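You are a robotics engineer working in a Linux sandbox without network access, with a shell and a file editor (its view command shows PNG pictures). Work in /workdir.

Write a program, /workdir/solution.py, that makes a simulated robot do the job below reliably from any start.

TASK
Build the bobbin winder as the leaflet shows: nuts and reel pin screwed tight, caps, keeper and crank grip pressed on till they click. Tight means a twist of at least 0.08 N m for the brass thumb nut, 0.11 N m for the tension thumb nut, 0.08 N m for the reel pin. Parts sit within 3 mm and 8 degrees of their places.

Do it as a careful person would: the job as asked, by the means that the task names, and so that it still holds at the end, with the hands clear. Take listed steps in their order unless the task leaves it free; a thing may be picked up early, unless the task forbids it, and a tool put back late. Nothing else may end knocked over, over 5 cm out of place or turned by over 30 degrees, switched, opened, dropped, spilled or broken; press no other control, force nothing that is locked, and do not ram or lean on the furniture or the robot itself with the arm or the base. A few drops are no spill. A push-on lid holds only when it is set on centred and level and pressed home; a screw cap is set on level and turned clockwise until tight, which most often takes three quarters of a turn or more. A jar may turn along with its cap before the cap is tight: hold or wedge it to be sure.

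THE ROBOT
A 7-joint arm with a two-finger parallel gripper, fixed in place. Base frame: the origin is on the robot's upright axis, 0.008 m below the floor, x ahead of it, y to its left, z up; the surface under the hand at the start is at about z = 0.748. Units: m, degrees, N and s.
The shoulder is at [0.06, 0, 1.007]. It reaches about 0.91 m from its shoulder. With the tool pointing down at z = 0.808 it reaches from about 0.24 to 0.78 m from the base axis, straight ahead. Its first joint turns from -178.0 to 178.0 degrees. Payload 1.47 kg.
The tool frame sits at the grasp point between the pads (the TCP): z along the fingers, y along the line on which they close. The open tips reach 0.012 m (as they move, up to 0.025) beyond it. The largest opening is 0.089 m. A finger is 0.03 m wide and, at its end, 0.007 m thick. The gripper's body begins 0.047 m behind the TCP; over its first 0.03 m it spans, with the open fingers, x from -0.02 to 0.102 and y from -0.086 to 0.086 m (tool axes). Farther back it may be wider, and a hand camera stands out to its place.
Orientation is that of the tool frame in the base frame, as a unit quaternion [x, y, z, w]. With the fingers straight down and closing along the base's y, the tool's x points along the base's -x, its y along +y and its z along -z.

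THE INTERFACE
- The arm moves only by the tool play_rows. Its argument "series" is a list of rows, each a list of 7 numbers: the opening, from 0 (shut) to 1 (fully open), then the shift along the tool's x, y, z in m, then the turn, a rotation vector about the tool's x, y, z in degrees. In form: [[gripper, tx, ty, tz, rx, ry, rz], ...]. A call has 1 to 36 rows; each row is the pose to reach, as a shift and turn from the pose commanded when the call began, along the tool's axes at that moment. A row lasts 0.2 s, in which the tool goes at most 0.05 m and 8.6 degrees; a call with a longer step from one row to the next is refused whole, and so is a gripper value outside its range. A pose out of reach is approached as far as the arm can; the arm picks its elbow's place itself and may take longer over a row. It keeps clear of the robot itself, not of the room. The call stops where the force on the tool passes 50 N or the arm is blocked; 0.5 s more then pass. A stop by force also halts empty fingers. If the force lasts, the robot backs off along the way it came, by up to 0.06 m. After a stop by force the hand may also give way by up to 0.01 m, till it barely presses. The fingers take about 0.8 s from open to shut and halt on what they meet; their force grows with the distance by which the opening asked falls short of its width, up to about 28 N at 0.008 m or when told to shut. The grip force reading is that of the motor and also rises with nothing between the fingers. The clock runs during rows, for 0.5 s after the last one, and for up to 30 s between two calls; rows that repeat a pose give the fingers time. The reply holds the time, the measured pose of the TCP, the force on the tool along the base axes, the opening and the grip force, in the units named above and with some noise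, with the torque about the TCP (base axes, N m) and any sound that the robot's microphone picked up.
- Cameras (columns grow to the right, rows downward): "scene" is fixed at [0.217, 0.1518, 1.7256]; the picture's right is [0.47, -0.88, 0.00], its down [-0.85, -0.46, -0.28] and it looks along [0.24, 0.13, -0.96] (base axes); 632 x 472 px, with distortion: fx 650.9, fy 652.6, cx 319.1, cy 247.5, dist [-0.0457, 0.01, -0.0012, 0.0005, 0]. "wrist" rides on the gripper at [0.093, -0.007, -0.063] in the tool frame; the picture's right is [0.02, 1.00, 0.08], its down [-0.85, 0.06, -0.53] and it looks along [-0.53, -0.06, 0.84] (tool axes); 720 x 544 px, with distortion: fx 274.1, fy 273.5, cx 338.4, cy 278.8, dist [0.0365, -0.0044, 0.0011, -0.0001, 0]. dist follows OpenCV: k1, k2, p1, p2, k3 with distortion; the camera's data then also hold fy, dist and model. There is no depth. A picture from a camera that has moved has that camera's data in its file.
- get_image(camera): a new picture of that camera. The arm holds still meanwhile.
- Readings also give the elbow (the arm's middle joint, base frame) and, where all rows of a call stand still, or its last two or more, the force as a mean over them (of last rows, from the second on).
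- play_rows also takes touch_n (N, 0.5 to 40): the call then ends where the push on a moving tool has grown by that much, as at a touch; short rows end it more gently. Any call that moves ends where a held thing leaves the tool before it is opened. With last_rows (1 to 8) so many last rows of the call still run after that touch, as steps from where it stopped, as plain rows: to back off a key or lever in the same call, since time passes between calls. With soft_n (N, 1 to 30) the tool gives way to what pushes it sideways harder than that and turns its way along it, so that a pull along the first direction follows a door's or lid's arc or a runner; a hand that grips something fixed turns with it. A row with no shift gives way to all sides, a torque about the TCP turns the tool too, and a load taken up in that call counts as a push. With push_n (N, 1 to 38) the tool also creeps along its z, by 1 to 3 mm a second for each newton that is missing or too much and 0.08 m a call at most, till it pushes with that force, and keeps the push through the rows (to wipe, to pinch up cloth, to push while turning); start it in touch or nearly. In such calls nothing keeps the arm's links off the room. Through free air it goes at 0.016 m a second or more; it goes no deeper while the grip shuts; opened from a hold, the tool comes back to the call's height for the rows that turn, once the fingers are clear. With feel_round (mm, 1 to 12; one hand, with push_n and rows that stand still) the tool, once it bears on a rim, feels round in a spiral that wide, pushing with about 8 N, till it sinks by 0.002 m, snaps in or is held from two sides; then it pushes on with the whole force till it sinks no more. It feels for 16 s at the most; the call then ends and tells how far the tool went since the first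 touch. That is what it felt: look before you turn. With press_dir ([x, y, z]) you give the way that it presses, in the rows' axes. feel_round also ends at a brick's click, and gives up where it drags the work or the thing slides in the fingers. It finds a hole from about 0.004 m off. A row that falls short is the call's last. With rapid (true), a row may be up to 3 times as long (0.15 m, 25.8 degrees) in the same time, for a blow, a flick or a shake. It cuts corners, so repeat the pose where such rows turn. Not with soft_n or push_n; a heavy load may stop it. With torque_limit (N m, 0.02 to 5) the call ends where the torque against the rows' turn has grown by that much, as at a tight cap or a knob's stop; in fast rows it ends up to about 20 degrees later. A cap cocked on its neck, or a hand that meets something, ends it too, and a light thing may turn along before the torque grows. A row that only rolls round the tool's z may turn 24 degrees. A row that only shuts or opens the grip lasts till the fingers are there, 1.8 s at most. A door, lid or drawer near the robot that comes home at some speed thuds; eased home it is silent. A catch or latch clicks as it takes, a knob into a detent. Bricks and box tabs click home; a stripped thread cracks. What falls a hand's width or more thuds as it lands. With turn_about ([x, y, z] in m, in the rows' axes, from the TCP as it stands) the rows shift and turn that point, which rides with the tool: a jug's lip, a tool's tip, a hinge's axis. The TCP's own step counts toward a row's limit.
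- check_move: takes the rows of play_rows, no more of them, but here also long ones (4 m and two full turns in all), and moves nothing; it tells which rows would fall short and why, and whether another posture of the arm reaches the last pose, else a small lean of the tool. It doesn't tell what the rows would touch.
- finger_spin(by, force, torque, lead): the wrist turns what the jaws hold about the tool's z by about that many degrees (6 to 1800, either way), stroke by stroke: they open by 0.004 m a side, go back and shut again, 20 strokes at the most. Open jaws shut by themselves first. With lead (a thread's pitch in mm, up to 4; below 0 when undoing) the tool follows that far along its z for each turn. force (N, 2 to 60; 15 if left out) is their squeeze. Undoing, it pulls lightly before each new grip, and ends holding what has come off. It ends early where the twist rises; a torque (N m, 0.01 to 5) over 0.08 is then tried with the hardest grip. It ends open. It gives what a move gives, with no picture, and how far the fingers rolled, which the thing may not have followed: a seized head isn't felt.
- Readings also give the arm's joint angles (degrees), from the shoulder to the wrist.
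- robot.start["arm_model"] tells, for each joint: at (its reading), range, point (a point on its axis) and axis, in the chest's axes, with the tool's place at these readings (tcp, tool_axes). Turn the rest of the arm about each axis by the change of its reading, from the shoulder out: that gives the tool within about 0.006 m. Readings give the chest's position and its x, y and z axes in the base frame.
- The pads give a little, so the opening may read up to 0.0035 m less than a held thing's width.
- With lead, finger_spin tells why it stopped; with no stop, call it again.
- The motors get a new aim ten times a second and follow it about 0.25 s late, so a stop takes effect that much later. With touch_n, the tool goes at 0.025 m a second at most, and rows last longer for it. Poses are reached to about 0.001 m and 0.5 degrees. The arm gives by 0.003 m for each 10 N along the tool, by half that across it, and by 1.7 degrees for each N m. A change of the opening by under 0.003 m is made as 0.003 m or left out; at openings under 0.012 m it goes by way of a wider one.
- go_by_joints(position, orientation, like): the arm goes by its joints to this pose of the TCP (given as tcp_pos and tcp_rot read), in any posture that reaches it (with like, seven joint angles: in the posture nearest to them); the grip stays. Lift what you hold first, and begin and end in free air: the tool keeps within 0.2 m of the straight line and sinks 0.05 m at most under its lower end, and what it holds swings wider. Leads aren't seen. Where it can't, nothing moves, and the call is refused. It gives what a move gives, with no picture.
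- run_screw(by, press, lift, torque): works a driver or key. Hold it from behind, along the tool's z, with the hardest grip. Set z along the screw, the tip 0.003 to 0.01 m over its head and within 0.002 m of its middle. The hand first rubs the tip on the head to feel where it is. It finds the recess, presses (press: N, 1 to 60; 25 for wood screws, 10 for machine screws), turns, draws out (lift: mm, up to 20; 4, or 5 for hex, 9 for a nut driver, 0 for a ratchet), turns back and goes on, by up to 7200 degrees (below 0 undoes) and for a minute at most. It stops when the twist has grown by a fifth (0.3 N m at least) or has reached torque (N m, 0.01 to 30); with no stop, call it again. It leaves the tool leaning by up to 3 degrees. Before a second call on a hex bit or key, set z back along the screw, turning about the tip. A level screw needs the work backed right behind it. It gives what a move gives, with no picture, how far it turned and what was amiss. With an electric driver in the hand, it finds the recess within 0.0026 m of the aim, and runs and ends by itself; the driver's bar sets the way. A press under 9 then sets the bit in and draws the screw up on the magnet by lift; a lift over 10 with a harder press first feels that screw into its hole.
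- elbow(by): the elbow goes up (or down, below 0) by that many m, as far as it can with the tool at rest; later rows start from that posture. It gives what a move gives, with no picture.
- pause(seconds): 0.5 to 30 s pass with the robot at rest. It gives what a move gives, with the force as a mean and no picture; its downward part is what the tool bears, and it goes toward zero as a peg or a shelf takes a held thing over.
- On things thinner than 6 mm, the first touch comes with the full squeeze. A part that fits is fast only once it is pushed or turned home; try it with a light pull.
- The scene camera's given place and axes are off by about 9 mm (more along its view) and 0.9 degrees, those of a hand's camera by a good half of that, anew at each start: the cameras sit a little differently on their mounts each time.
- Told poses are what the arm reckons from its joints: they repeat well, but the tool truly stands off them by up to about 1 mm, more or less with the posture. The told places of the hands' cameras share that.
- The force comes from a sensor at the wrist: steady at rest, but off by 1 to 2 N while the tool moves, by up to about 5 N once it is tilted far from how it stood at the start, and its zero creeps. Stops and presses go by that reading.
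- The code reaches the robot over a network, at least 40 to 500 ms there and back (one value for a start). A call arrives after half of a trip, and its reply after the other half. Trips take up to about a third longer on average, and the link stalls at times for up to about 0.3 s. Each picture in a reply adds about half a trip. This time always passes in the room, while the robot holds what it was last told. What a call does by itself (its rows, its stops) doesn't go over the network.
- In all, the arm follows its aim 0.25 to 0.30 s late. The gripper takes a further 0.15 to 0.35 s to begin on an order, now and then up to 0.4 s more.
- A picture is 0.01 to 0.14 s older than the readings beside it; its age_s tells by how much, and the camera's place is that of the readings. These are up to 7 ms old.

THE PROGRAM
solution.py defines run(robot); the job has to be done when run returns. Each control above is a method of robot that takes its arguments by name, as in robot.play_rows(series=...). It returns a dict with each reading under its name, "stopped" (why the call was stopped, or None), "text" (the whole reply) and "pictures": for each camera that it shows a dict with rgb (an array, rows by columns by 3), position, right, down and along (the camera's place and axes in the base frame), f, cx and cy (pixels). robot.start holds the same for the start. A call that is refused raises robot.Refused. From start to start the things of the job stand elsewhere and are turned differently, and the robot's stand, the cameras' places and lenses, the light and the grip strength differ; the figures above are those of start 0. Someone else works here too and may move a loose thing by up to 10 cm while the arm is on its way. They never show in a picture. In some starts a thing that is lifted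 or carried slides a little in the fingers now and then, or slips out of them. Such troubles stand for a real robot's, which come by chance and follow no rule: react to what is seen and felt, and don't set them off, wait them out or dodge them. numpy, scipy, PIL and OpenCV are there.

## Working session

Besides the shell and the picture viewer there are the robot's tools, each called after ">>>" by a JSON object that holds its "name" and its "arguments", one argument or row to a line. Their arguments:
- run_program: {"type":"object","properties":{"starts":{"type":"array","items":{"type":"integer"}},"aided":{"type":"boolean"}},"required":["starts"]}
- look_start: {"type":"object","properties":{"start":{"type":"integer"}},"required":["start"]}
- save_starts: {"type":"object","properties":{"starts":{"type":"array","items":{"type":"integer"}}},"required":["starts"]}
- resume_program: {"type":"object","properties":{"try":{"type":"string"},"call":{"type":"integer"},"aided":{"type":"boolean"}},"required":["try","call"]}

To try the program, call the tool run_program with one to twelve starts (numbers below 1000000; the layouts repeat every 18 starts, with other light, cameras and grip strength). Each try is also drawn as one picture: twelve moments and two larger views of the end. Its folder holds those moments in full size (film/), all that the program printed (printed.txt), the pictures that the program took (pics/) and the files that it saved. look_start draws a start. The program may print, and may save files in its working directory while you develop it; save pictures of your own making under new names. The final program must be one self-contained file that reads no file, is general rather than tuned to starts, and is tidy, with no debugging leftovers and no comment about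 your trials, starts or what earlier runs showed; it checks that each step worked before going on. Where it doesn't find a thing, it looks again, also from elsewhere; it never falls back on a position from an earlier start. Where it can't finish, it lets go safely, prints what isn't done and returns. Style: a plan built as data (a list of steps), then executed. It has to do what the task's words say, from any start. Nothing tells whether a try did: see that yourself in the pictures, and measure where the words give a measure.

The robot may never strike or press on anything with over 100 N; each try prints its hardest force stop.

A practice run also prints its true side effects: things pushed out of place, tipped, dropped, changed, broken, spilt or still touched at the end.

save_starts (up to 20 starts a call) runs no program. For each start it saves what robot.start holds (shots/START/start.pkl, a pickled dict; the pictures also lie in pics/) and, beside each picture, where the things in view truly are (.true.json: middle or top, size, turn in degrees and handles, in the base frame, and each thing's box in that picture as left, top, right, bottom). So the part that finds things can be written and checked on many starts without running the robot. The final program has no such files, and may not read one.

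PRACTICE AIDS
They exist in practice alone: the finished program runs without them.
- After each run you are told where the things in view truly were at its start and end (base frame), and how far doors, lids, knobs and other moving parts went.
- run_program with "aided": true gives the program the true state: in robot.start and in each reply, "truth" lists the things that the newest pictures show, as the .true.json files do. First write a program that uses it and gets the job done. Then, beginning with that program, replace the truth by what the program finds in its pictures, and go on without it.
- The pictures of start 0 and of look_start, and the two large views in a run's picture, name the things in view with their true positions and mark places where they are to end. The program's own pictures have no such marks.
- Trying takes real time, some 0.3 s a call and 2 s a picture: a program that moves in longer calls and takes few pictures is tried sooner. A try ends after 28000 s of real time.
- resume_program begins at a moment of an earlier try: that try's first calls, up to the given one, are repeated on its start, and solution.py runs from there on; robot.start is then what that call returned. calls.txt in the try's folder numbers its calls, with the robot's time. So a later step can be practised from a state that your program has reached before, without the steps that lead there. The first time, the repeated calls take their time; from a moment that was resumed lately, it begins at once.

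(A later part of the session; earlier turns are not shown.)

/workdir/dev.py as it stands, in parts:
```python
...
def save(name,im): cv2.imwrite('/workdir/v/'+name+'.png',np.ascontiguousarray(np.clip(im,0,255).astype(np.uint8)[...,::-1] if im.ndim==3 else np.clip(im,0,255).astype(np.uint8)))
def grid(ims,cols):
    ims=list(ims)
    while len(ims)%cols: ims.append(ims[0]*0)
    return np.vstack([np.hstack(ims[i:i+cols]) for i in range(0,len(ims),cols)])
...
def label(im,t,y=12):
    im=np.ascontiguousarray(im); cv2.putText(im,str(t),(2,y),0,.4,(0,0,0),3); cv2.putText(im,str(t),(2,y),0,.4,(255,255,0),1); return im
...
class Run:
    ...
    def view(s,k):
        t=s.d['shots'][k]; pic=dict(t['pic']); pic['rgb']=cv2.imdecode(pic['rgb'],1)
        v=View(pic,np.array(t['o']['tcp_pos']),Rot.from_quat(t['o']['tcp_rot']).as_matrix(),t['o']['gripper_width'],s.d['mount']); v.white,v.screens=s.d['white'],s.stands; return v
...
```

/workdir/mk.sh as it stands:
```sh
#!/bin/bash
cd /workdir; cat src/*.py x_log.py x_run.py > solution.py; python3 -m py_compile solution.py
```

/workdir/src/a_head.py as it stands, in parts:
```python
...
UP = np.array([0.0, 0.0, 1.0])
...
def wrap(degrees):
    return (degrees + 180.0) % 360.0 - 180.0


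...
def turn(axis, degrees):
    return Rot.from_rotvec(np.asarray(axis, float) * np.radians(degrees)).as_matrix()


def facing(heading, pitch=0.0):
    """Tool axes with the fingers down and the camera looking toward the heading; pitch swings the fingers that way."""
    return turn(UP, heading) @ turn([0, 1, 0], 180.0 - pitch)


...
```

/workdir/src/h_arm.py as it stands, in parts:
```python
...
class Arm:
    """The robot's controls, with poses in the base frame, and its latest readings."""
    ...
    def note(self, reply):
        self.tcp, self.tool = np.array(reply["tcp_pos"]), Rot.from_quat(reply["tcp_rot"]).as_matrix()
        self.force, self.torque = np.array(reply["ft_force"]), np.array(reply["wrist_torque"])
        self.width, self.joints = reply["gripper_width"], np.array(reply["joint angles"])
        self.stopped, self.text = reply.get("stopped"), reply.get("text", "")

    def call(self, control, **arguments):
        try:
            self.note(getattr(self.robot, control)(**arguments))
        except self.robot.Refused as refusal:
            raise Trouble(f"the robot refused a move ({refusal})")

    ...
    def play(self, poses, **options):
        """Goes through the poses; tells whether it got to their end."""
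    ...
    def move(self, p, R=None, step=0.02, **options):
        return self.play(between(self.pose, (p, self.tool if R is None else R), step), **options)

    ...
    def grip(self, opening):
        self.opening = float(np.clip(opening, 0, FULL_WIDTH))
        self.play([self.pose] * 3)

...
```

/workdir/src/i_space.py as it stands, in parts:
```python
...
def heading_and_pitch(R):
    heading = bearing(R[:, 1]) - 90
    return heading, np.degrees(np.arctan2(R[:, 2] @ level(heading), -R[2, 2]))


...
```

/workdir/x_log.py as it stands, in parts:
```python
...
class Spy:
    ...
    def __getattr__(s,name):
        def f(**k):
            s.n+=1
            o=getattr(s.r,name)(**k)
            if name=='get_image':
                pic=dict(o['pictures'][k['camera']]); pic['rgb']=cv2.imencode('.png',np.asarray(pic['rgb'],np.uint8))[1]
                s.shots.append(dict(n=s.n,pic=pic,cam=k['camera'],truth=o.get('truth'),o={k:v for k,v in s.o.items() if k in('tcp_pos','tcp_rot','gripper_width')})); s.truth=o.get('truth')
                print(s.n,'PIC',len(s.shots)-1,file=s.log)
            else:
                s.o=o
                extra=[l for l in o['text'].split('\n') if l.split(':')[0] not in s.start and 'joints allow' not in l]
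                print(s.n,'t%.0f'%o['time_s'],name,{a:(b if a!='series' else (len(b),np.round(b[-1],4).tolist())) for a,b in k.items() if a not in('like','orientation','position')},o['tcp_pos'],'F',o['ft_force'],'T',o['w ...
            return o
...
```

```bash
cd /workdir && cat > lg.sh <<'EOF'
#!/bin/bash
# lg.sh rundir from to
awk -v a=$2 -v b=$3 '/^[0-9]/{n=$1+0} n>=a && n<=b' /workdir/runs/$1*/log.txt | sed -e "s/play_rows {'series': //; s/the force on the tool changed by as much as was asked/TOUCH/; s/the commanded pose now lies on the row's line, as far along as the tool got//; s/, /,/g; s/0\.\([0-9]\)/.\1/g" | cut -c1-${4:-330}
EOF
chmod +x lg.sh; ./lg.sh 010 54 62; ./lg.sh 010 148 151;  ./lg.sh 010 164 187 520; grep -E "^# (STEP|hold|base|shift|after (spin|press))" runs/010*/log.txt | cut -c1-70 | tr '\n' ' ' | sed 's/# STEP/\n/g; s/\(\.[0-9][0-9][0-9][0-9]\)[0-9]*/\1/g'
```

```text
54 t106 (2,[.058,.0001,-.0001,-.03,.0,.0,.0])} [.3279,.3262,.8026] F [.0,-.5,.4] T [.08,.01,.01] w .0132 21.9
55 PIC 23
56 t110 (11,[.058,.067,.0465,-.0341,-.1637,-.0454,-6.9222])} [.4021,.3607,.837] F [.0,.2,.1] T [-.03,.0,.01] w .0132 21.3
57 PIC 24
# base [-.36  .25  0.  ] -.02957414776648193 [103] clear .0025596882709785548
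58 t111 (1,[.058,.0005,-.0001,.0094,.1561,.0433,.0557])} [.4014,.3612,.8281] F [.0,-.2,.3] T [.04,.0,.0] w .0132 21.3
59 t113 (15,[.058,-.0003,.0,.0433,.256,-.0131,-.0007]),'touch_n': 5} [.4012,.3616,.8126] F [-.5,-.8,.9] T [.0,-.01,.0] w .0132 21.1 stopped in row 8: TOUCH; 
# after descent [-.54  .51 25.81] rise 34.76210383137915
60 t115 (3,[.2495,.0,.0,.0,.0,.0,.0])} [.4013,.3616,.8126] F [-.2,.0,.3] T [.01,-.03,.0] w .0219 .0 mean force: [-.14,-.07,.18]
61 t116 (2,[.2495,-.0,.0001,-.029,.0,.0,.0])} [.4018,.3613,.841] F [-.5,-.1,-.2] T [.0,-.06,-.01] w .0219 .0
62 PIC 25
# STEP spacer collar
148 t225 (1,[.058,.0001,-.0001,.0091,.2822,.499,-.0007])} [.4362,.3284,.8212] F [.0,.0,.0] T [.02,.0,.01] w .0132 19.8
149 t227 (6,[.058,-.0007,-.0003,.0157,-.0564,-.0997,-.1004]),'touch_n': 5} [.4364,.3274,.8095] F [-.2,-.3,1.2] T [.06,-.02,.0] w .0132 2.1 stopped in row 6: TOUCH; 
# after descent [ .1  -.28  1.96] rise 7.891937086042836
150 t230 (8,[.058,.0003,.0001,.016,-.0564,-.0997,-.1004]),'touch_n': 38} [.4363,.3284,.8014] F [-6.7,-4.6,18.3] T [-.08,.1,.0] w .0127 19.5
# after press [-0.    .72 -6.14]
151 t232 (3,[.2495,.0,.0,.0,.0,.0,.0])} [.4363,.3283,.8016] F [-.1,-.2,.3] T [.05,-.01,.0] w .0219 .0 mean force: [-.12,-.12,.37]
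164 t249 (1,[.0982,.0014,.0007,.0092,-.1994,.1128,-.2001])} [.4019,.3616,.8313] F [.3,-.1,-.3] T [.02,.03,.01] w .0157 23.6
165 t250 (6,[.0982,-.0003,-.0004,.0166,-.0433,.1561,.0557]),'touch_n': 5} [.4017,.3615,.823] F [.0,-.4,.7] T [.04,.01,.01] w .0157 23.7 stopped in row 5: TOUCH; 
# after descent [-.06  .44  6.35] rise 8.925405037786538
166 t313 finger_spin {'by': 1800,'force': 15,'torque': .15,'lead': 1.0} [.4021,.3615,.8193] F [.0,-.4,.2] T [.07,.0,.0] w .0248 .1 mean force: [-.11,-.34,.04] fingers rolled: 113.0 strokes: 7
# after spin [.34 .44 2.65] 155.9
167 PIC 60
168 t372 finger_spin {'by': 1800,'force': 15,'torque': .15,'lead': 1.0} [.4019,.3612,.817] F [-.1,-.4,-.1] T [.07,-.02,.0] w .0248 .0 mean force: [-.31,-.28,-.07] fingers rolled: 90.0 strokes: 6
# after spin [.14 .14 .35] 154.1
169 PIC 61
170 t398 finger_spin {'by': 1800,'force': 15,'torque': .15,'lead': 1.0} [.4022,.3613,.8166] F [-.1,-.2,.1] T [.03,-.03,.0] w .0248 .0 mean force: [.05,-.16,.13] fingers rolled: 146.0 strokes: 3
# after spin [ .44  .24 -.05] 86.6
171 PIC 62
172 t400 (3,[.2897,.0,.0,.0,.0,.0,.0])} [.4022,.3613,.8166] F [.0,.0,.2] T [.0,-.02,.0] w .0248 .1 mean force: [-.06,-.08,.15]
173 t401 (2,[.2897,-.0003,.0,-.0301,.0,.0,.0])} [.4018,.3614,.8465] F [-.3,.0,.4] T [.01,-.07,.0] w .0248 .1
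174 PIC 63
# STEP bobbin
175 t405 (14,[.3284,.1602,.0876,.0411,-.2749,.5559,-68.2821])} [.474,.1932,.804] F [.3,.0,.3] T [.01,.0,.01] w .0289 .0
176 PIC 64
# shift [.01 0.   0.  ] clear .008840015799347591
177 t406 (1,[.3284,-.0007,-.0008,.0192,-.17,.1917,.0178])} [.473,.1943,.7856] F [-.2,-.3,.1] T [.04,-.05,.0] w .0289 .1
178 t408 (3,[.3284,-.0005,.0005,.0128,.0593,-.2213,.0178]),'touch_n': 4} [.4728,.1934,.7722] F [.0,-.1,.3] T [.01,-.02,.0] w .0289 .1
179 t410 (3,[.1257,.0,.0,.0,.0,.0,.0])} [.4728,.1934,.7722] F [.0,-.1,.4] T [.01,-.02,.0] w .0108 .0 mean force: [-.06,-.1,.23]
# hold [ .12 -.15 26.42] w .01916613292324688 .0108
180 PIC 65
181 t411 (2,[.1257,.0001,.0,-.03,.0,.0,.0])} [.4723,.1933,.802] F [-.1,-.2,.1] T [.03,-.03,.0] w .0108 .0
182 PIC 66
183 t415 (13,[.1257,.0434,-.1094,-.0359,-.0921,-.228,73.9949])} [.4548,.3094,.8375] F [-.4,-.6,.1] T [.08,-.06,-.01] w .0108 .1
184 PIC 67
# base [.13 .16 0.  ] -.04967897258342191 [107] clear .0035159369384316513
185 t416 (1,[.1257,-.0001,-.0004,.0085,.5534,.1471,.0766])} [.4546,.3098,.8297] F [-.2,.0,.1] T [.01,-.04,.01] w .0108 .1
186 t418 (10,[.1257,.0002,-.0002,.0277,.0204,-.2554,.1828]),'touch_n': 5} [.456,.31,.8026] F [-.4,-.6,2.6] T [.03,-.02,.01] w .0111 .1
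# after descent [ 1.04  .29 -1.37] rise 18.97822965929348
187 t420 (3,[.3172,.0,.0,.0,.0,.0,.0])} [.4558,.3102,.8016] F [-.1,-.3,.4] T [.05,-.03,.01] w .0281 .0 mean force: [-.16,-.27,.93]

 spacer collar # shift [-0.08  0.17  0.  ] clear 0.0079 # hold [-0.07 -0.28 27.75] w 0.0131 0.0132 # base [-0.36  0.25  0.  ] -0.0295 [103] clear 0.0025 
 spacer collar # shift [ 0.11 -0.08  0.  ] clear 0.0437 # hold [ 0.07 -0.35 26.91] w 0.0131 0.0132 # base [-0.12 -0.08  0.  ] -0.0249 [111] clear 0.0017 
 spacer collar # shift [ 0.08 -0.25  0.  ] clear 0.0126 # hold [-0.04  0.28 26.22] w 0.0131 0.0132 # base [-0.21 -0.08  0.  ] 0.0005 [110] clear 0.0010 
 spindle pulley # shift [-0.43  0.11  0.  ] clear 0.0236 # hold [-0.4   0.37 27.8 ] w 0.0167 0.0167 # base [-0.15 -0.43  0.  ] -0.0115 [109] clear 0.0068 
 hand wheel # shift [-0.31 -0.21  0.  ] clear 0.0078 # hold [ 0.63 -0.14 22.9 ] w 0.0599 0.0591 # base [-0.1 -0.   0. ] -0.0032 [90] clear 0.0113 
 idler wheel # shift [-0.01 -0.25  0.  ] clear 0.0181 # hold [ 0.06  0.61 25.64] w 0.0338 0.0335 # base [-0.17 -0.16  0.  ] -0.0238 [99] clear 0.0085 
 idler cap # shift [-0.4  -0.22  0.  ] clear 0.0098 # hold [ 0.09 -0.36 27.92] w 0.0131 0.0132 # base [-0.2  -0.07  0.  ] -0.0251 [100] clear 0.0051 # after press [-0.    0.72 -6.14] 
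 brass thumb nut # shift [ 0.7  -0.34  0.  ] clear 0.0656 # hold [-0.03 -0.1  31.77] w 0.0167 0.0157 # base [-0.01  0.05  0.  ] -0.0633 [97] clear 0.0080 # after spin [0.34 0.44 2.65] 155.9 # after spin [0.14 0.14 0.35] 154.1 # after spin [ 0.44  0.24 -0.05] 86.6 
 bobbin # shift [0.01 0.   0.  ] clear 0.0088 # hold [ 0.12 -0.15 26.42] w 0.0191 0.0108 # base [0.13 0.16 0.  ] -0.0496 [107] clear 0.0035 
 bobbin keeper # shift [ 0.07 -0.12  0.  ] clear 0.0123 # hold [ 0.22 -0.42 26.86] w 0.0122 0.0119 # base [ 0.06 -0.14  0.  ] -0.0112 [109] clear 0.0019 # after press [ 1.41  0.52 -2.7 ] 
 tension disc # shift [0.09 0.59 0.  ] clear 0.0328 # hold [ 0.51 -0.3  23.23] w 0.0225 0.0219 # base [ 0.18 -0.    0.  ] -0.0407 [69] clear 0.0056 
 tension disc # shift [-0.19  0.4   0.  ] clear 0.0318 # hold [ 0.47  0.63 24.14] w 0.0225 0.0219 # base [ 0.09 -0.05  0.  ] -0.0578 [69] clear 0.0045 
 tension spring # shift [ 0.03 -0.23  0.  ] clear 0.0163 # hold [-0.   -0.03 26.5 ] w 0.0118 0.0116 # base [0.02 0.12 0.  ] -0.0332 [80] clear 0.0027 
 tension thumb nut # shift [0.2  0.49 0.  ] clear 0.0190 # hold [ 0.3   0.19 27.14] w 0.0205 0.02 # base [ 0.23 -0.01  0.  ] -0.0493 [70] clear 0.0092 # after spin [-0.59 -0.8   3.65] 155.6 # after spin [ 0.31 -0.1   1.95] 155.0 # after spin [-0.79  0.    1.65] 54.4 
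 reel pin # shift [0.35 0.09 0.  ] clear 0.0020 # hold [-0.27 -0.07 32.94] w 0.0148 0.0149 # base [-0.21 -0.35  0.  ] -0.2240 [56] clear 0.0038 # after spin [-0.18  0.07  4.17] 175.3 # after spin [-0.08  0.37  1.77] 175.4 # after spin [ 0.02 -0.03  1.47] 47.5 
 felt washer # shift [-0.15  0.47  0.  ] clear 0.0480 # hold [-0.32  0.46 24.43] w 0.0261 0.0257 # base [0.06 0.02 0.  ] -0.0969 [88] clear 0.0100 
 thread reel # shift [0.32 0.01 0.  ] clear 0.0724 # hold [ 0.35  0.64 44.28] w 0.0300 0.03 # base [0.21 0.28 0.  ] -0.0738 [69] clear 0.0104 
 reel cap # shift [0.28 0.37 0.  ] clear 0.0190 # hold [ 0.12 -0.22 26.76] w 0.0187 0.0184 # base [0.15 0.11 0.  ] -0.0914 [85] clear 0.0017 # after press [0.9  0.   0.81] 
```

```bash
cd /workdir && sed -n '150,151p;166,171p' runs/010_start12/calls.txt | cut -c1-400; for r in "201 203" "218 219" "233 234" "263 269" "284 290" "305 306" "335 337"; do ./lg.sh 010 $r | grep -v PIC; done; grep -i -c -E "sound|click" runs/010_start12/log.txt; python3 - <<'EOF'
from dev import *
r=Run(10); print(r.base)
ks=[k for k,s in enumerate(r.d['shots']) if s['n'] in (53,57,62,113,153,174,205,212,236,272,293,339)]
print(ks)
save('a',grid([label(np.clip(r.view(k).rgb[130:430,190:530]*1.4,0,255).astype(np.uint8),r.d['shots'][k]['n']) for k in ks],4))
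for t in r.d['shots'][-1]['truth']: print(t['name'],t['tilt'],(np.array(t['foot_top_z'])-r.base.top[2])*1e3/r.base.scale)
EOF
```

```text
150 229.5 s play_rows
151 232.1 s play_rows
166 313.0 s finger_spin
167 313.1 s get_image
168 372.5 s finger_spin
169 372.7 s get_image
170 398.2 s finger_spin
171 398.4 s get_image
201 t439 (6,[.0475,-.0001,-.0006,.0163,.1492,.0634,-.0726]),'touch_n': 5} [.4556,.3102,.8169] F [-.4,-.3,1.2] T [.02,-.02,.0] w .0119 19.8 stopped in row 6: TOUCH; 
# after descent [.71 .42 1.5 ] rise 7.985888718019535
202 t441 (8,[.0475,-.0002,.0007,.0155,.2983,.1267,-.0726]),'touch_n': 38} [.4563,.3103,.8127] F [-5.3,-4.3,19.4] T [-.11,.11,.0] w .0119 19.2
# after press [ 1.41  .52 -2.7 ]
203 t444 (3,[.2389,.0,.0,.0,.0,.0,.0])} [.4562,.3102,.8131] F [-.2,.1,.3] T [-.02,-.04,.01] w .0208 .2 mean force: [-.29,.02,.47]
218 t462 (12,[.1638,-.0002,.0008,.0343,-.192,-.1696,.1828]),'touch_n': 5} [.4698,.2717,.8143] F [-.2,.1,.3] T [-.02,-.03,.0] w .0219 27.6 stopped in row 5: TOUCH; 
# after descent [ .25 -.44 24.79] rise 26.118553689522713
219 t464 (3,[.3553,.0,.0,.0,.0,.0,.0])} [.4698,.2718,.8144] F [-.2,.0,.5] T [.0,-.04,.0] w .0313 .0 mean force: [-.19,.04,.4]
233 t482 (11,[.1638,-.0,-.0008,.0313,.3188,-.1287,-.0726]),'touch_n': 5} [.4698,.2718,.8056] F [.2,-.4,-.1] T [.05,.02,.01] w .0219 27.2 stopped in row 9: TOUCH; 
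# after descent [ .22 -.31 12.36] rise 23.3000047302217
234 t484 (3,[.3553,.0,.0,.0,.0,.0,.0])} [.4699,.2718,.8057] F [.2,-.3,.2] T [.05,.02,.01] w .0313 .1 mean force: [.15,-.31,.06]
263 t522 (6,[.1416,-.0007,-.0005,.0177,.425,-.1716,.1828]),'touch_n': 5} [.4698,.2715,.8156] F [-1.5,-1.3,1.3] T [.16,-.12,.01] w .02 27.6 stopped in row 6: TOUCH; 
# after descent [ .11 -.5   5.45] rise 9.39516319767004
264 t582 finger_spin {'by': 1800,'force': 15,'torque': .15,'lead': 1.0} [.4691,.2712,.8138] F [.1,-.3,.4] T [.04,.0,.0] w .0313 .1 mean force: [-.28,-.09,.37] fingers rolled: 98.0 strokes: 6
# after spin [-.59 -.8   3.65] 155.6
266 t642 finger_spin {'by': 1800,'force': 15,'torque': .15,'lead': 1.0} [.47,.2719,.8121] F [-.1,-.2,.3] T [.04,-.02,.01] w .0313 .0 mean force: [-.12,-.1,.28] fingers rolled: 90.0 strokes: 6
# after spin [ .31 -.1   1.95] 155.0
268 t677 finger_spin {'by': 1800,'force': 15,'torque': .15,'lead': 1.0} [.4689,.272,.8118] F [.3,-.1,.6] T [.02,.03,.01] w .0313 .1 mean force: [.13,-.22,.4] fingers rolled: 308.0 strokes: 4
# after spin [-.79  0.    1.65] 54.4
284 t694 (5,[.0771,-.0002,.0001,.0143,.0204,-.2554,.1828]),'touch_n': 5} [.5179,.2699,.7994] F [-.2,-.1,.5] T [-.04,-.03,.01] w .0149 2.2 stopped in row 4: TOUCH; 
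# after descent [-.08  .17  6.47] rise 6.106856078485526
285 t758 finger_spin {'by': 1800,'force': 15,'torque': .15,'lead': 1.0} [.5178,.2698,.7971] F [-.1,-.1,.4] T [.0,-.03,.01] w .0235 .1 mean force: [-.05,.04,.0] fingers rolled: 102.0 strokes: 7
# after spin [-.18  .07  4.17] 175.3
287 t818 finger_spin {'by': 1800,'force': 15,'torque': .15,'lead': 1.0} [.5179,.2701,.7947] F [-.2,.0,.2] T [-.01,-.05,.01] w .0227 .0 mean force: [-.14,.01,.13] fingers rolled: 90.0 strokes: 6
# after spin [-.08  .37  1.77] 175.4
289 t839 finger_spin {'by': 1800,'force': 15,'torque': .15,'lead': 1.0} [.518,.2697,.7944] F [-.1,-.2,.1] T [.03,-.04,.01] w .0227 .1 mean force: [-.31,-.42,.1] fingers rolled: 2.0 strokes: 2
# after spin [ .02 -.03  1.47] 47.5
305 t862 (22,[.204,-.0003,.0,.0646,-.0429,-.1062,.0766]),'touch_n': 5} [.5181,.2697,.7999] F [.0,-.4,.7] T [.02,.01,.01] w .0257 27.4 stopped in row 22: TOUCH; 
# after descent [.09 0.   1.67] rise 56.370979186020236
306 t864 (3,[.3955,.0,.0,.0,.0,.0,.0])} [.5181,.2697,.8] F [.0,-.4,.2] T [.05,-.01,.0] w .0348 .1 mean force: [.07,-.24,.35]
335 t907 (6,[.1215,-.0005,.0,.0173,-.0633,.1491,-.1787]),'touch_n': 5} [.5178,.27,.8523] F [-.3,-.5,1.1] T [.02,-.04,.0] w .0184 28.5 stopped in row 6: TOUCH; 
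# after descent [.1  0.   4.11] rise 8.737501773833134
336 t910 (10,[.1215,-.0001,.0001,.0181,-.1491,-.0633,-.1787]),'touch_n': 38} [.5186,.27,.849] F [-1.2,-6.9,24.9] T [-.1,.27,.0] w .0184 27.9 heard: snap
# after press [.9  0.   .81]
337 t912 (3,[.313,.0,.0,.0,.0,.0,.0])} [.5183,.2698,.8491] F [.1,-.3,.2] T [.03,-.01,.0] w .0275 .1 mean force: [-.13,-.46,.28]
0
Base(top=array([0.45, 0.32, 0.76]), yaw=np.float64(316.0228593373039), scale=np.float64(0.939516319767004))
[22, 24, 25, 42, 55, 63, 73, 75, 83, 96, 104, 119]
winder base 0 [-15.08  37.07]
spacer collar 0 [-0.18  7.27]
spacer collar 0 [-0.18  7.27]
spacer collar 0 [-0.18  7.27]
hand wheel 0 [ 7.27 33.88]
idler wheel 0 [ 7.27 21.1 ]
spindle pulley 0 [ 7.27 39.2 ]
bobbin 0 [-14.02  -2.31]
tension disc 0 [ 7.27 10.46]
tension disc 0 [10.46 13.65]
tension spring 0 [13.65 25.36]
felt washer 0 [17.91 21.1 ]
thread reel 0 [21.1 69. ]
brass thumb nut 0 [28.56 39.2 ]
crank grip 90 [-15.08  -0.18]
idler cap 0 [23.23 34.94]
```

View /workdir/v/a.png

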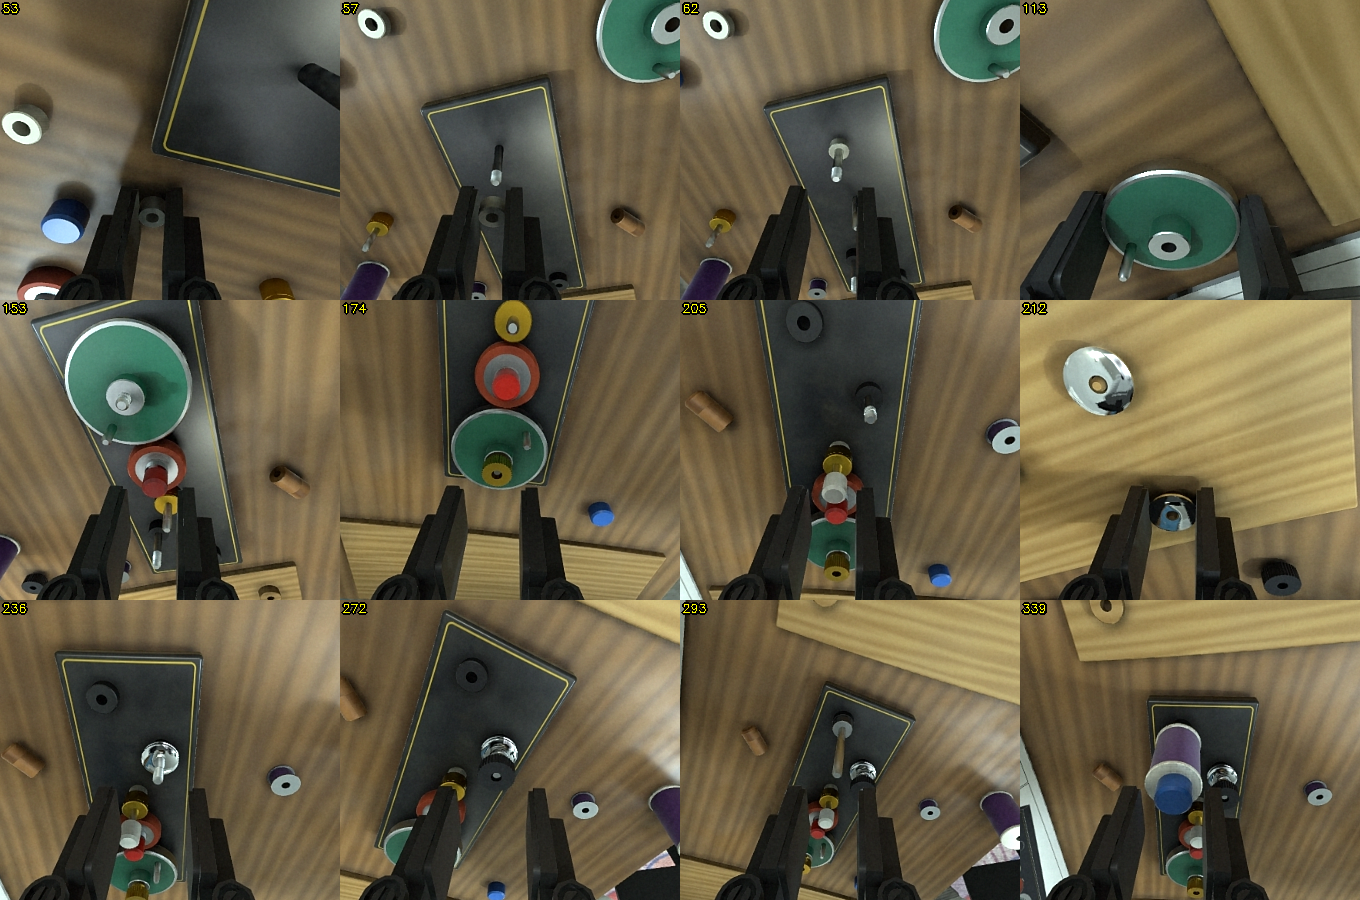

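```bash
cd /workdir
cp x_run.py x_exp1.py; sed -i "s/ and 'joints allow' not in l\]/]; extra=[l.replace('the arm took longer over some rows, to go no faster than its joints allow','') for l in extra]/" x_log.py
cat > x_run.py <<'EOF'
def run(robot):
    arm=Arm.__new__(Arm); arm.robot=robot; arm.note(robot.start); arm.opening=.005; p0,R0=arm.pose
    def rep(t): print(t,(arm.tcp-p0)*1e3,arm.force,arm.width,[l for l in arm.text.split('\n') if 'heard' in l or 'stop' in l or 'went' in l])
    arm.move(p0-.010*UP,step=.002); rep('inhand'); arm.move(arm.tcp+.008*UP); rep('relax')
    arm.grip(.022); rep('open'); arm.move(p0+.016*UP,R0); arm.grip(0); rep('shut'); arm.move(p0,R0,step=.002,touch_n=2); rep('touch')
    for k in range(7):
        arm.move(arm.tcp-.004*UP,step=.002); rep('press')
        if arm.force[2]>40: break
    arm.move(arm.tcp+.04*UP)
EOF
./mk.sh
```

```text
(no output)
```

>>> {"name": "resume_program", "arguments": {
  "try": "010_start12",
  "call": 149
}}

```text
start 12: the program ran to its end; ended at 246 s after 13 calls; force stops 0; side effects: none; picture: runs/011_start12/film.png
truly, at the start (base frame, m): winder base middle [0.449, 0.315, 0.77], turned -44.0 degrees; spacer collar middle [0.328, 0.327, 0.749], turned -120.0 degrees; spacer collar middle [0.311, 0.387, 0.749], turned 159.0 degrees; spacer collar middle [0.26, 0.449, 0.755], turned -155.0 degrees; hand wheel middle [0.433, 0.464, 0.758], turned -46.0 degrees; idler wheel middle [0.244, 0.301, 0.752], turned 57.0 degrees; spindle pulley middle [0.358, 0.24, 0.761], turned 145.0 degrees; bobbin middle [0.473, 0.193, 0.751], turned 149.0 degrees; tension disc middle [0.495, 0.116, 0.759], turned -47.0 degrees; tension disc middle [0.545, 0.075, 0.759], turned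 -49.0 degrees; tension spring middle [0.568, 0.136, 0.757], turned -24.0 degrees; felt washer middle [0.615, 0.159, 0.76], turned -49.0 degrees; thread reel middle [0.372, 0.166, 0.768], turned -79.0 degrees; brass thumb nut middle [0.174, 0.433, 0.757], turned 110.0 degrees; crank grip middle [0.526, 0.352, 0.752], turned -4.0 degrees; idler cap middle [0.413, 0.242, 0.751], turned 107.0 degrees
truly, at the end (base frame, m): winder base middle [0.449, 0.315, 0.77], turned -44.0 degrees; spacer collar middle [0.455, 0.31, 0.762], turned 159.0 degrees; hand wheel middle [0.402, 0.361, 0.778], turned -86.0 degrees; idler wheel middle [0.436, 0.328, 0.773], turned 54.0 degrees; spindle pulley middle [0.455, 0.31, 0.781], turned -179.0 degrees; bobbin middle [0.473, 0.193, 0.751], turned 149.0 degrees; tension disc middle [0.495, 0.116, 0.759], turned -47.0 degrees; tension disc middle [0.545, 0.075, 0.759], turned -49.0 degrees; tension spring middle [0.568, 0.136, 0.757], turned -24.0 degrees; felt washer middle [0.615, 0.159, 0.76], turned -49.0 degrees; thread reel middle [0.372, 0.166, 0.768], turned -79.0 degrees; brass thumb nut middle [0.174, 0.433, 0.757], turned 110.0 degrees; crank grip middle [0.526, 0.352, 0.752], turned -4.0 degrees; idler cap middle [0.436, 0.328, 0.785], turned 115.0 degrees; bobbin keeper middle [0.647, 0.211, 0.757], turned -81.0 degrees; tension thumb nut middle [0.413, 0.135, 0.751], turned 83.0 degrees
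inhand [ 0.3  0.5 -1.7] [-6.1 -5.1 17.6] 0.0132 []
relax [ 0.2  0.2 -1.9] [-0.9  0.5  0.8] 0.0132 []
open [ 0.4 -0.4 -2.1] [-0.1 -0.6  0.1] 0.0224 []
shut [-0.4  0.4 16. ] [-0.1 -0.4  0.5] 0.0 []
touch [ 0.2 -0.1  7.5] [-0.2 -0.5  0.9] 0.0 ["stopped in row 7: the force on the tool changed by as much as was asked; the commanded pose now lies on the row's line, as far along as the tool got"]
press [0.4 0.4 7.2] [-2.5 -3.3  9.2] 0.0 []
press [0.5 0.7 6.6] [-5.3 -6.4 17.4] 0.0 []
press [1.4 1.  5.2] [-6.1 -6.  20.9] 0.0 ['heard: snap']
press [1.6 1.2 5.1] [-8.2 -8.9 29.4] 0.0 []
press [1.9 1.5 5. ] [-10.9 -12.   38. ] 0.0 []
press [2.  1.6 5. ] [-12.1 -14.   46.2] 0.0 []
```

```bash
cd /workdir && cat > x_run.py <<'EOF'
def run(robot):
    arm=Arm.__new__(Arm); arm.robot=robot; arm.note(robot.start); arm.opening=.0087; p0,R0=arm.pose
    def rep(t):
        T={t['name']:t for t in robot.get_image(camera='wrist')['truth']}
        print(t,(arm.tcp-p0)*1e3,arm.joints[6],arm.text.split('\n')[0:1],[l for l in arm.text.split('\n') if l.split(':')[0] not in robot.start or 'time' in l],[(T[n]['yaw'],T[n]['centre'][2]) for n in('brass thumb nut','hand wheel','winder base') if n in T])
    rep('start')
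    for by,lead in [(180,1),(360,1),(1800,1),(1800,1),(1800,1),(1800,1)]:
        o=robot.finger_spin(by=by,force=15,torque=.15,lead=lead); arm.note(o); rep(by)
    print(o['text']); print({k:v for k,v in o.items() if k not in robot.start})
EOF
./mk.sh
```

```text
(no output)
```

>>> {"name": "resume_program", "arguments": {
  "try": "010_start12",
  "call": 165,
  "aided": true
}}

```text
start 12: the program ran to its end; ended at 356 s after 13 calls; force stops 0; side effects: bw wheel nut is still touched; picture: runs/012_start12/film.png
truly, at the start (base frame, m): winder base middle [0.449, 0.315, 0.77], turned -44.0 degrees; spacer collar middle [0.328, 0.327, 0.749], turned -120.0 degrees; spacer collar middle [0.311, 0.387, 0.749], turned 159.0 degrees; spacer collar middle [0.26, 0.449, 0.755], turned -155.0 degrees; hand wheel middle [0.433, 0.464, 0.758], turned -46.0 degrees; idler wheel middle [0.244, 0.301, 0.752], turned 57.0 degrees; spindle pulley middle [0.358, 0.24, 0.761], turned 145.0 degrees; bobbin middle [0.473, 0.193, 0.751], turned 149.0 degrees; tension disc middle [0.495, 0.116, 0.759], turned -47.0 degrees; tension disc middle [0.545, 0.075, 0.759], turned -49.0 degrees; tension spring middle [0.568, 0.136, 0.757], turned -24.0 degrees; felt washer middle [0.615, 0.159, 0.76], turned -49.0 degrees; thread reel middle [0.372, 0.166, 0.768], turned -79.0 degrees; brass thumb nut middle [0.174, 0.433, 0.757], turned 110.0 degrees; crank grip middle [0.526, 0.352, 0.752], turned -4.0 degrees; idler cap middle [0.413, 0.242, 0.751], turned 107.0 degrees
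truly, at the end (base frame, m): winder base middle [0.449, 0.315, 0.77], turned -44.0 degrees; spacer collar middle [0.455, 0.309, 0.762], turned 159.0 degrees; hand wheel middle [0.402, 0.361, 0.778], turned -86.0 degrees; idler wheel middle [0.436, 0.328, 0.773], turned 53.0 degrees; spindle pulley middle [0.455, 0.31, 0.781], turned -179.0 degrees; bobbin middle [0.473, 0.193, 0.751], turned 149.0 degrees; tension disc middle [0.495, 0.116, 0.759], turned -47.0 degrees; tension disc middle [0.545, 0.075, 0.759], turned -49.0 degrees; tension spring middle [0.568, 0.136, 0.757], turned -24.0 degrees; felt washer middle [0.615, 0.159, 0.76], turned -49.0 degrees; thread reel middle [0.372, 0.166, 0.768], turned -79.0 degrees; brass thumb nut middle [0.402, 0.361, 0.793], turned -133.0 degrees; crank grip middle [0.526, 0.352, 0.752], turned -4.0 degrees; idler cap middle [0.436, 0.328, 0.787], turned 108.0 degrees; bobbin keeper middle [0.647, 0.211, 0.757], turned -81.0 degrees; tension thumb nut middle [0.413, 0.135, 0.751], turned 83.0 degrees
start [0. 0. 0.] -54.7 ['time_s: 250.4'] ['time_s: 250.4'] [(100.0, 0.796), (-86.0, 0.778), (-44.0, 0.77)]
180 [ 0.4 -0.5 -0.5] 109.7 ['time_s: 259.0'] ['time_s: 259.0', 'mean force: [0.13, -0.3, 0.27]', 'fingers rolled: 180.0', 'strokes: 2'] [(-80.0, 0.796), (-86.0, 0.778), (-44.0, 0.77)]
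360 [ 0.   0.3 -1.1] 109.1 ['time_s: 286.3'] ['time_s: 286.3', 'mean force: [0.18, -0.22, 0.16]', 'fingers rolled: 360.0', 'strokes: 3'] [(-81.0, 0.795), (-86.0, 0.778), (-44.0, 0.77)]
1800 [ 0.3  0.  -0.2] -15.0 ['time_s: 348.4'] ['time_s: 348.4', 'mean force: [-0.19, 0.15, 0.9]', 'fingers rolled: 770.0', 'strokes: 5'] [(-133.0, 0.793), (-86.0, 0.778), (-44.0, 0.77)]
1800 [ 0.3  0.  -0.2] -15.0 ['time_s: 350.9'] ['time_s: 350.9', 'mean force: [-0.17, 0.17, 0.11]', 'fingers rolled: 0.0', 'strokes: 0'] [(-133.0, 0.793), (-86.0, 0.778), (-44.0, 0.77)]
1800 [ 0.3  0.  -0.2] -15.0 ['time_s: 353.5'] ['time_s: 353.5', 'mean force: [-0.13, 0.16, 0.09]', 'fingers rolled: 0.0', 'strokes: 0'] [(-133.0, 0.793), (-86.0, 0.778), (-44.0, 0.77)]
1800 [ 0.3  0.  -0.2] -15.0 ['time_s: 356.0'] ['time_s: 356.0', 'mean force: [-0.12, 0.16, 0.11]', 'fingers rolled: 0.0', 'strokes: 0'] [(-133.0, 0.793), (-86.0, 0.778), (-44.0, 0.77)]
time_s: 356.0
tcp_pos: [0.4019, 0.3615, 0.8228]
tcp_rot: [0.815, 0.58, 0.001, 0.008]
ft_force: [-0.2, -0.1, 0.3]
mean force: [-0.12, 0.16, 0.11]
wrist_torque: [0.01, -0.03, -0.01]
gripper_width: 0.0
grip_force: 22.8
joint angles: [22.8, 18.5, 24.9, 120.9, -12.7, 42.9, -15.0]
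elbow: [0.1788, 0.0741, 1.27]
chest position: [0.0002, 0.0001, 1.007]
chest axes: [[1.0, 0.0, 0.0], [0.0, 1.0, 0.0], [0.0, 0.0, 1.0]]
fingers rolled: 0.0
strokes: 0
stopped: the jaws are shut, and hold nothing
{'mean force': [-0.12, 0.16, 0.11], 'fingers rolled': 0.0, 'strokes': 0}
```

```bash
cd /workdir && sed -i 's|s/0\\.\\(\[0-9\]\\)/.\\1/g|s/\\b0\\.\\([0-9]\\)/.\\1/g|' lg.sh && sed -i "s/if l.split(':')\[0\] not in s.start\]/if l.split(':')[0] not in s.start or l.startswith('stopped')]/" x_log.py && cat > x_run.py <<'EOF'
def run(robot):
    arm=Arm.__new__(Arm); arm.robot=robot; arm.note(robot.start); arm.opening=.0087; p0,R0=arm.pose
    def rep(t,pic=False):
        T={t['name']:t for t in robot.get_image(camera='wrist')['truth']} if pic else {}
        print(t,(arm.tcp-p0)*1e3,'h%.0f'%heading_and_pitch(arm.tool)[0],arm.force,arm.torque[2],arm.width,[l[:50] for l in arm.text.split('\n') if 'stop' in l or 'heard' in l or 'time' in l and pic],[(T[n]['yaw'],T[n]['centre'][2]) for n in('brass thumb nut','hand wheel','winder base') if n in T])
    def roll(h0,h1,step): return [(arm.tcp,turn(UP,d)@arm.tool) for d in np.linspace(0,h1-h0,int(abs(h1-h0)/step)+2)[1:]]
    def roll(d,step): return [(arm.tcp,arm.tool@turn(UP,a)) for a in np.linspace(0,d,int(abs(d)/step)+2)[1:]]
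    arm.grip(.021); H=-86 if abs(wrap(heading_and_pitch(R0)[0]+86))<90 else 94
    z=p0[2]-.0063-.0045; c=np.r_[p0[:2],z]; arm.move(p0,facing(H+30)); arm.move(c,facing(H+30)); rep('start',1)
    for k in range(45):
        arm.grip(0); ok=arm.play(roll(60,21),torque_limit=.05)
        if k%6==0 or not ok: rep(k,1)
        if not ok: break
        arm.grip(.021); arm.move(c,facing(H+30))
    arm.grip(.021); arm.move(c,facing(H+30)); arm.grip(0); rep('regrip',1)
    for k in range(8): arm.play(roll(6,2)); rep('slow',k%4==3)
    arm.grip(.021)
EOF
./mk.sh
```

```text
(no output)
```

>>> {"name": "resume_program", "arguments": {
  "try": "010_start12",
  "call": 165,
  "aided": true
}}

```text
start 12: the program ran to its end; ended at 314 s after 43 calls; force stops 0; side effects: none; picture: runs/013_start12/film.png
truly, at the start (base frame, m): winder base middle [0.449, 0.315, 0.77], turned -44.0 degrees; spacer collar middle [0.328, 0.327, 0.749], turned -120.0 degrees; spacer collar middle [0.311, 0.387, 0.749], turned 159.0 degrees; spacer collar middle [0.26, 0.449, 0.755], turned -155.0 degrees; hand wheel middle [0.433, 0.464, 0.758], turned -46.0 degrees; idler wheel middle [0.244, 0.301, 0.752], turned 57.0 degrees; spindle pulley middle [0.358, 0.24, 0.761], turned 145.0 degrees; bobbin middle [0.473, 0.193, 0.751], turned 149.0 degrees; tension disc middle [0.495, 0.116, 0.759], turned -47.0 degrees; tension disc middle [0.545, 0.075, 0.759], turned -49.0 degrees; tension spring middle [0.568, 0.136, 0.757], turned -24.0 degrees; felt washer middle [0.615, 0.159, 0.76], turned -49.0 degrees; thread reel middle [0.372, 0.166, 0.768], turned -79.0 degrees; brass thumb nut middle [0.174, 0.433, 0.757], turned 110.0 degrees; crank grip middle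 [0.526, 0.352, 0.752], turned -4.0 degrees; idler cap middle [0.413, 0.242, 0.751], turned 107.0 degrees
truly, at the end (base frame, m): winder base middle [0.449, 0.315, 0.77], turned -44.0 degrees; spacer collar middle [0.455, 0.309, 0.762], turned 159.0 degrees; hand wheel middle [0.402, 0.361, 0.778], turned -86.0 degrees; idler wheel middle [0.436, 0.328, 0.773], turned 53.0 degrees; spindle pulley middle [0.455, 0.31, 0.781], turned -179.0 degrees; bobbin middle [0.473, 0.193, 0.751], turned 149.0 degrees; tension disc middle [0.495, 0.116, 0.759], turned -47.0 degrees; tension disc middle [0.545, 0.075, 0.759], turned -49.0 degrees; tension spring middle [0.568, 0.136, 0.757], turned -24.0 degrees; felt washer middle [0.615, 0.159, 0.76], turned -49.0 degrees; thread reel middle [0.372, 0.166, 0.768], turned -79.0 degrees; brass thumb nut middle [0.402, 0.361, 0.796], turned 86.0 degrees; crank grip middle [0.526, 0.352, 0.752], turned -4.0 degrees; idler cap middle [0.436, 0.328, 0.787], turned 108.0 degrees; bobbin keeper middle [0.647, 0.211, 0.757], turned -81.0 degrees; tension thumb nut middle [0.413, 0.135, 0.751], turned 83.0 degrees
start [ -0.8   0.  -10.8] h-56 [-0.3  0.1 -0.1] 0.01 0.0208 ['time_s: 253.8'] [(100.0, 0.796), (-86.0, 0.778), (-44.0, 0.77)]
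0 [  0.2   0.1 -10.5] h-116 [2.2 1.7 0.2] 0.02 0.0157 ['time_s: 257.5'] [(41.0, 0.796), (-86.0, 0.778), (-44.0, 0.77)]
5 [ -0.1  -0.2 -10.8] h-83 [-0.9 -0.2  0.6] -0.01 0.0165 ['time_s: 293.8', 'stopped in row 3: the torque grew by the amount as'] [(133.0, 0.796), (-86.0, 0.778), (-44.0, 0.77)]
regrip [ -0.5   0.3 -10.3] h-56 [-2.  -2.   0.9] 0.01 0.0165 ['time_s: 299.0'] [(133.0, 0.796), (-86.0, 0.778), (-44.0, 0.77)]
slow [ -0.4   0.3 -10.3] h-62 [-0.8 -1.   2.4] 0.02 0.0165 [] []
slow [ -0.4   0.3 -10.3] h-68 [-0.2  0.1  0.2] 0.02 0.0165 [] []
slow [ -0.3   0.4 -10.4] h-74 [0.3 0.  0. ] 0.01 0.0165 [] []
slow [ -0.2   0.4 -10.4] h-80 [-0.3 -0.1  0.1] 0.01 0.0165 ['time_s: 305.4'] [(110.0, 0.796), (-86.0, 0.778), (-44.0, 0.77)]
slow [ -0.1   0.4 -10.4] h-86 [ 0.1 -0.5  0.1] 0.02 0.0165 [] []
slow [ -0.1   0.4 -10.4] h-92 [ 0.3 -0.3  0.1] 0.01 0.0165 [] []
slow [  0.    0.3 -10.4] h-98 [-0.3 -0.3  0.3] 0.01 0.0165 [] []
slow [  0.3   0.1 -10.5] h-104 [ 0.3 -0.9  0.4] 0.0 0.0165 ['time_s: 311.8'] [(86.0, 0.796), (-86.0, 0.778), (-44.0, 0.77)]
```

```bash
cd /workdir && sed -i 's/torque_limit=.05/torque_limit=.13/; s/range(45)/range(55)/' x_run.py && ./mk.sh
```

```text
(no output)
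```

>>> {"name": "resume_program", "arguments": {
  "try": "010_start12",
  "call": 165,
  "aided": true
}}

```text
start 12: the program ran to its end; ended at 541 s after 172 calls; force stops 0; side effects: none; picture: runs/014_start12/film.png
truly, at the start (base frame, m): winder base middle [0.449, 0.315, 0.77], turned -44.0 degrees; spacer collar middle [0.328, 0.327, 0.749], turned -120.0 degrees; spacer collar middle [0.311, 0.387, 0.749], turned 159.0 degrees; spacer collar middle [0.26, 0.449, 0.755], turned -155.0 degrees; hand wheel middle [0.433, 0.464, 0.758], turned -46.0 degrees; idler wheel middle [0.244, 0.301, 0.752], turned 57.0 degrees; spindle pulley middle [0.358, 0.24, 0.761], turned 145.0 degrees; bobbin middle [0.473, 0.193, 0.751], turned 149.0 degrees; tension disc middle [0.495, 0.116, 0.759], turned -47.0 degrees; tension disc middle [0.545, 0.075, 0.759], turned -49.0 degrees; tension spring middle [0.568, 0.136, 0.757], turned -24.0 degrees; felt washer middle [0.615, 0.159, 0.76], turned -49.0 degrees; thread reel middle [0.372, 0.166, 0.768], turned -79.0 degrees; brass thumb nut middle [0.174, 0.433, 0.757], turned 110.0 degrees; crank grip middle [0.526, 0.352, 0.752], turned -4.0 degrees; idler cap middle [0.413, 0.242, 0.751], turned 107.0 degrees
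truly, at the end (base frame, m): winder base middle [0.449, 0.315, 0.77], turned -44.0 degrees; spacer collar middle [0.455, 0.31, 0.762], turned 159.0 degrees; hand wheel middle [0.402, 0.361, 0.778], turned -86.0 degrees; idler wheel middle [0.436, 0.328, 0.773], turned 53.0 degrees; spindle pulley middle [0.455, 0.31, 0.781], turned -179.0 degrees; bobbin middle [0.473, 0.193, 0.751], turned 149.0 degrees; tension disc middle [0.495, 0.116, 0.759], turned -47.0 degrees; tension disc middle [0.545, 0.075, 0.759], turned -49.0 degrees; tension spring middle [0.568, 0.136, 0.757], turned -24.0 degrees; felt washer middle [0.615, 0.159, 0.76], turned -49.0 degrees; thread reel middle [0.372, 0.166, 0.768], turned -79.0 degrees; brass thumb nut middle [0.402, 0.361, 0.791], turned 75.0 degrees; crank grip middle [0.526, 0.352, 0.752], turned -4.0 degrees; idler cap middle [0.436, 0.328, 0.787], turned 108.0 degrees; bobbin keeper middle [0.647, 0.211, 0.757], turned -81.0 degrees; tension thumb nut middle [0.413, 0.135, 0.751], turned 83.0 degrees
start [ -0.8   0.  -10.8] h-56 [-0.3  0.1 -0.1] 0.01 0.0208 ['time_s: 253.8'] [(100.0, 0.796), (-86.0, 0.778), (-44.0, 0.77)]
0 [  0.2   0.1 -10.5] h-116 [0.6 0.3 0.1] -0.02 0.0157 ['time_s: 257.1'] [(41.0, 0.796), (-86.0, 0.778), (-44.0, 0.77)]
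6 [  0.4  -0.2 -11.1] h-116 [-0.6 -1.3 -0.2] -0.01 0.0157 ['time_s: 300.6'] [(41.0, 0.795), (-86.0, 0.778), (-44.0, 0.77)]
12 [  0.    0.1 -10.6] h-116 [1.9 0.6 0. ] 0.01 0.0157 ['time_s: 343.4'] [(41.0, 0.794), (-86.0, 0.778), (-44.0, 0.77)]
18 [ -0.2  -0.5 -10.8] h-116 [-0.3 -0.2  0.6] 0.01 0.0157 ['time_s: 387.3'] [(41.0, 0.794), (-86.0, 0.778), (-44.0, 0.77)]
24 [ -0.1   0.  -11.2] h-116 [-0.6 -0.3  0.2] -0.01 0.0157 ['time_s: 431.7'] [(41.0, 0.793), (-86.0, 0.778), (-44.0, 0.77)]
30 [ -0.2  -0.7 -11.1] h-116 [0.1 0.2 0.9] 0.02 0.0157 ['time_s: 475.3'] [(41.0, 0.792), (-85.0, 0.778), (-44.0, 0.77)]
36 [ -0.4  -0.1 -12.1] h-79 [-0.9  0.6  0.4] -0.06 0.0157 ['time_s: 518.4', 'stopped in row 3: the torque grew by the amount as'] [(79.0, 0.791), (-85.0, 0.778), (-44.0, 0.77)]
regrip [ -0.5  -0.3 -11.6] h-56 [-2.3 -1.7  0.2] 0.06 0.0167 ['time_s: 523.4'] [(78.0, 0.791), (-85.0, 0.778), (-44.0, 0.77)]
slow [ -0.5  -0.1 -11.6] h-62 [-0.3  0.6  0.2] 0.08 0.0167 [] []
slow [ -0.4  -0.2 -11.7] h-68 [ 0.6  0.  -0.1] 0.07 0.0167 [] []
slow [ -0.5  -0.2 -11.7] h-74 [-0.1  0.7 -2.8] 0.03 0.0165 [] []
slow [ -0.5  -0.4 -11.6] h-80 [-0.3 -0.9 -0.8] 0.06 0.0159 ['time_s: 531.3'] [(75.0, 0.791), (-85.0, 0.778), (-44.0, 0.77)]
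slow [ -0.5  -0.4 -11.6] h-85 [-0.1  0.3 -0.7] 0.26 0.0159 [] []
slow [ -0.5  -0.5 -11.7] h-92 [ 1.   0.3 -2.8] 0.26 0.0165 [] []
slow [  0.1   0.1 -11.7] h-98 [ 0.4  0.  -1.2] 0.22 0.0167 [] []
slow [  0.2  -0.1 -11.6] h-104 [ 0.5  0.4 -2.9] 0.17 0.0167 ['time_s: 537.7'] [(75.0, 0.791), (-86.0, 0.778), (-44.0, 0.77)]
```

```bash
cd /workdir && grep -E " 51[0-9]\.| 52[0-3]\." runs/014_start12/calls.txt; cat > x_run.py <<'EOF'
def run(robot):
    arm=Arm.__new__(Arm); arm.robot=robot; arm.note(robot.start); arm.opening=.0087; p0,R0=arm.pose
    def rep(t,pic=True):
        T={t['name']:t for t in robot.get_image(camera='wrist')['truth']} if pic else {}
        print(t,(arm.tcp-p0)*1e3,'h%.0f'%heading_and_pitch(arm.tool)[0],arm.joints[[2,6]],arm.force,arm.torque[2],arm.width,[l for l in arm.text.split('\n') if 'stop' in l or 'heard' in l or 'time' in l or 'rolled' in l or 'strokes' in l],[(T[n]['yaw'],T[n]['centre'][2]) for n in('brass thumb nut','hand wheel','winder base') if n in T])
    arm.grip(.021); arm.move(p0,facing(-56)); rep('start')
    for k in range(5):
        arm.grip(0); arm.call('finger_spin',by=55,force=28,torque=.13,lead=.8); rep(k); arm.opening=.022; arm.move(p0,facing(-56))
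EOF
./mk.sh
```

```text
316 510.0 s play_rows
317 511.4 s play_rows
318 513.1 s play_rows
319 515.4 s play_rows
320 517.1 s play_rows
321 518.4 s play_rows
322 518.5 s get_image
323 520.4 s play_rows
324 521.7 s play_rows
325 523.4 s play_rows
326 523.6 s get_image
```

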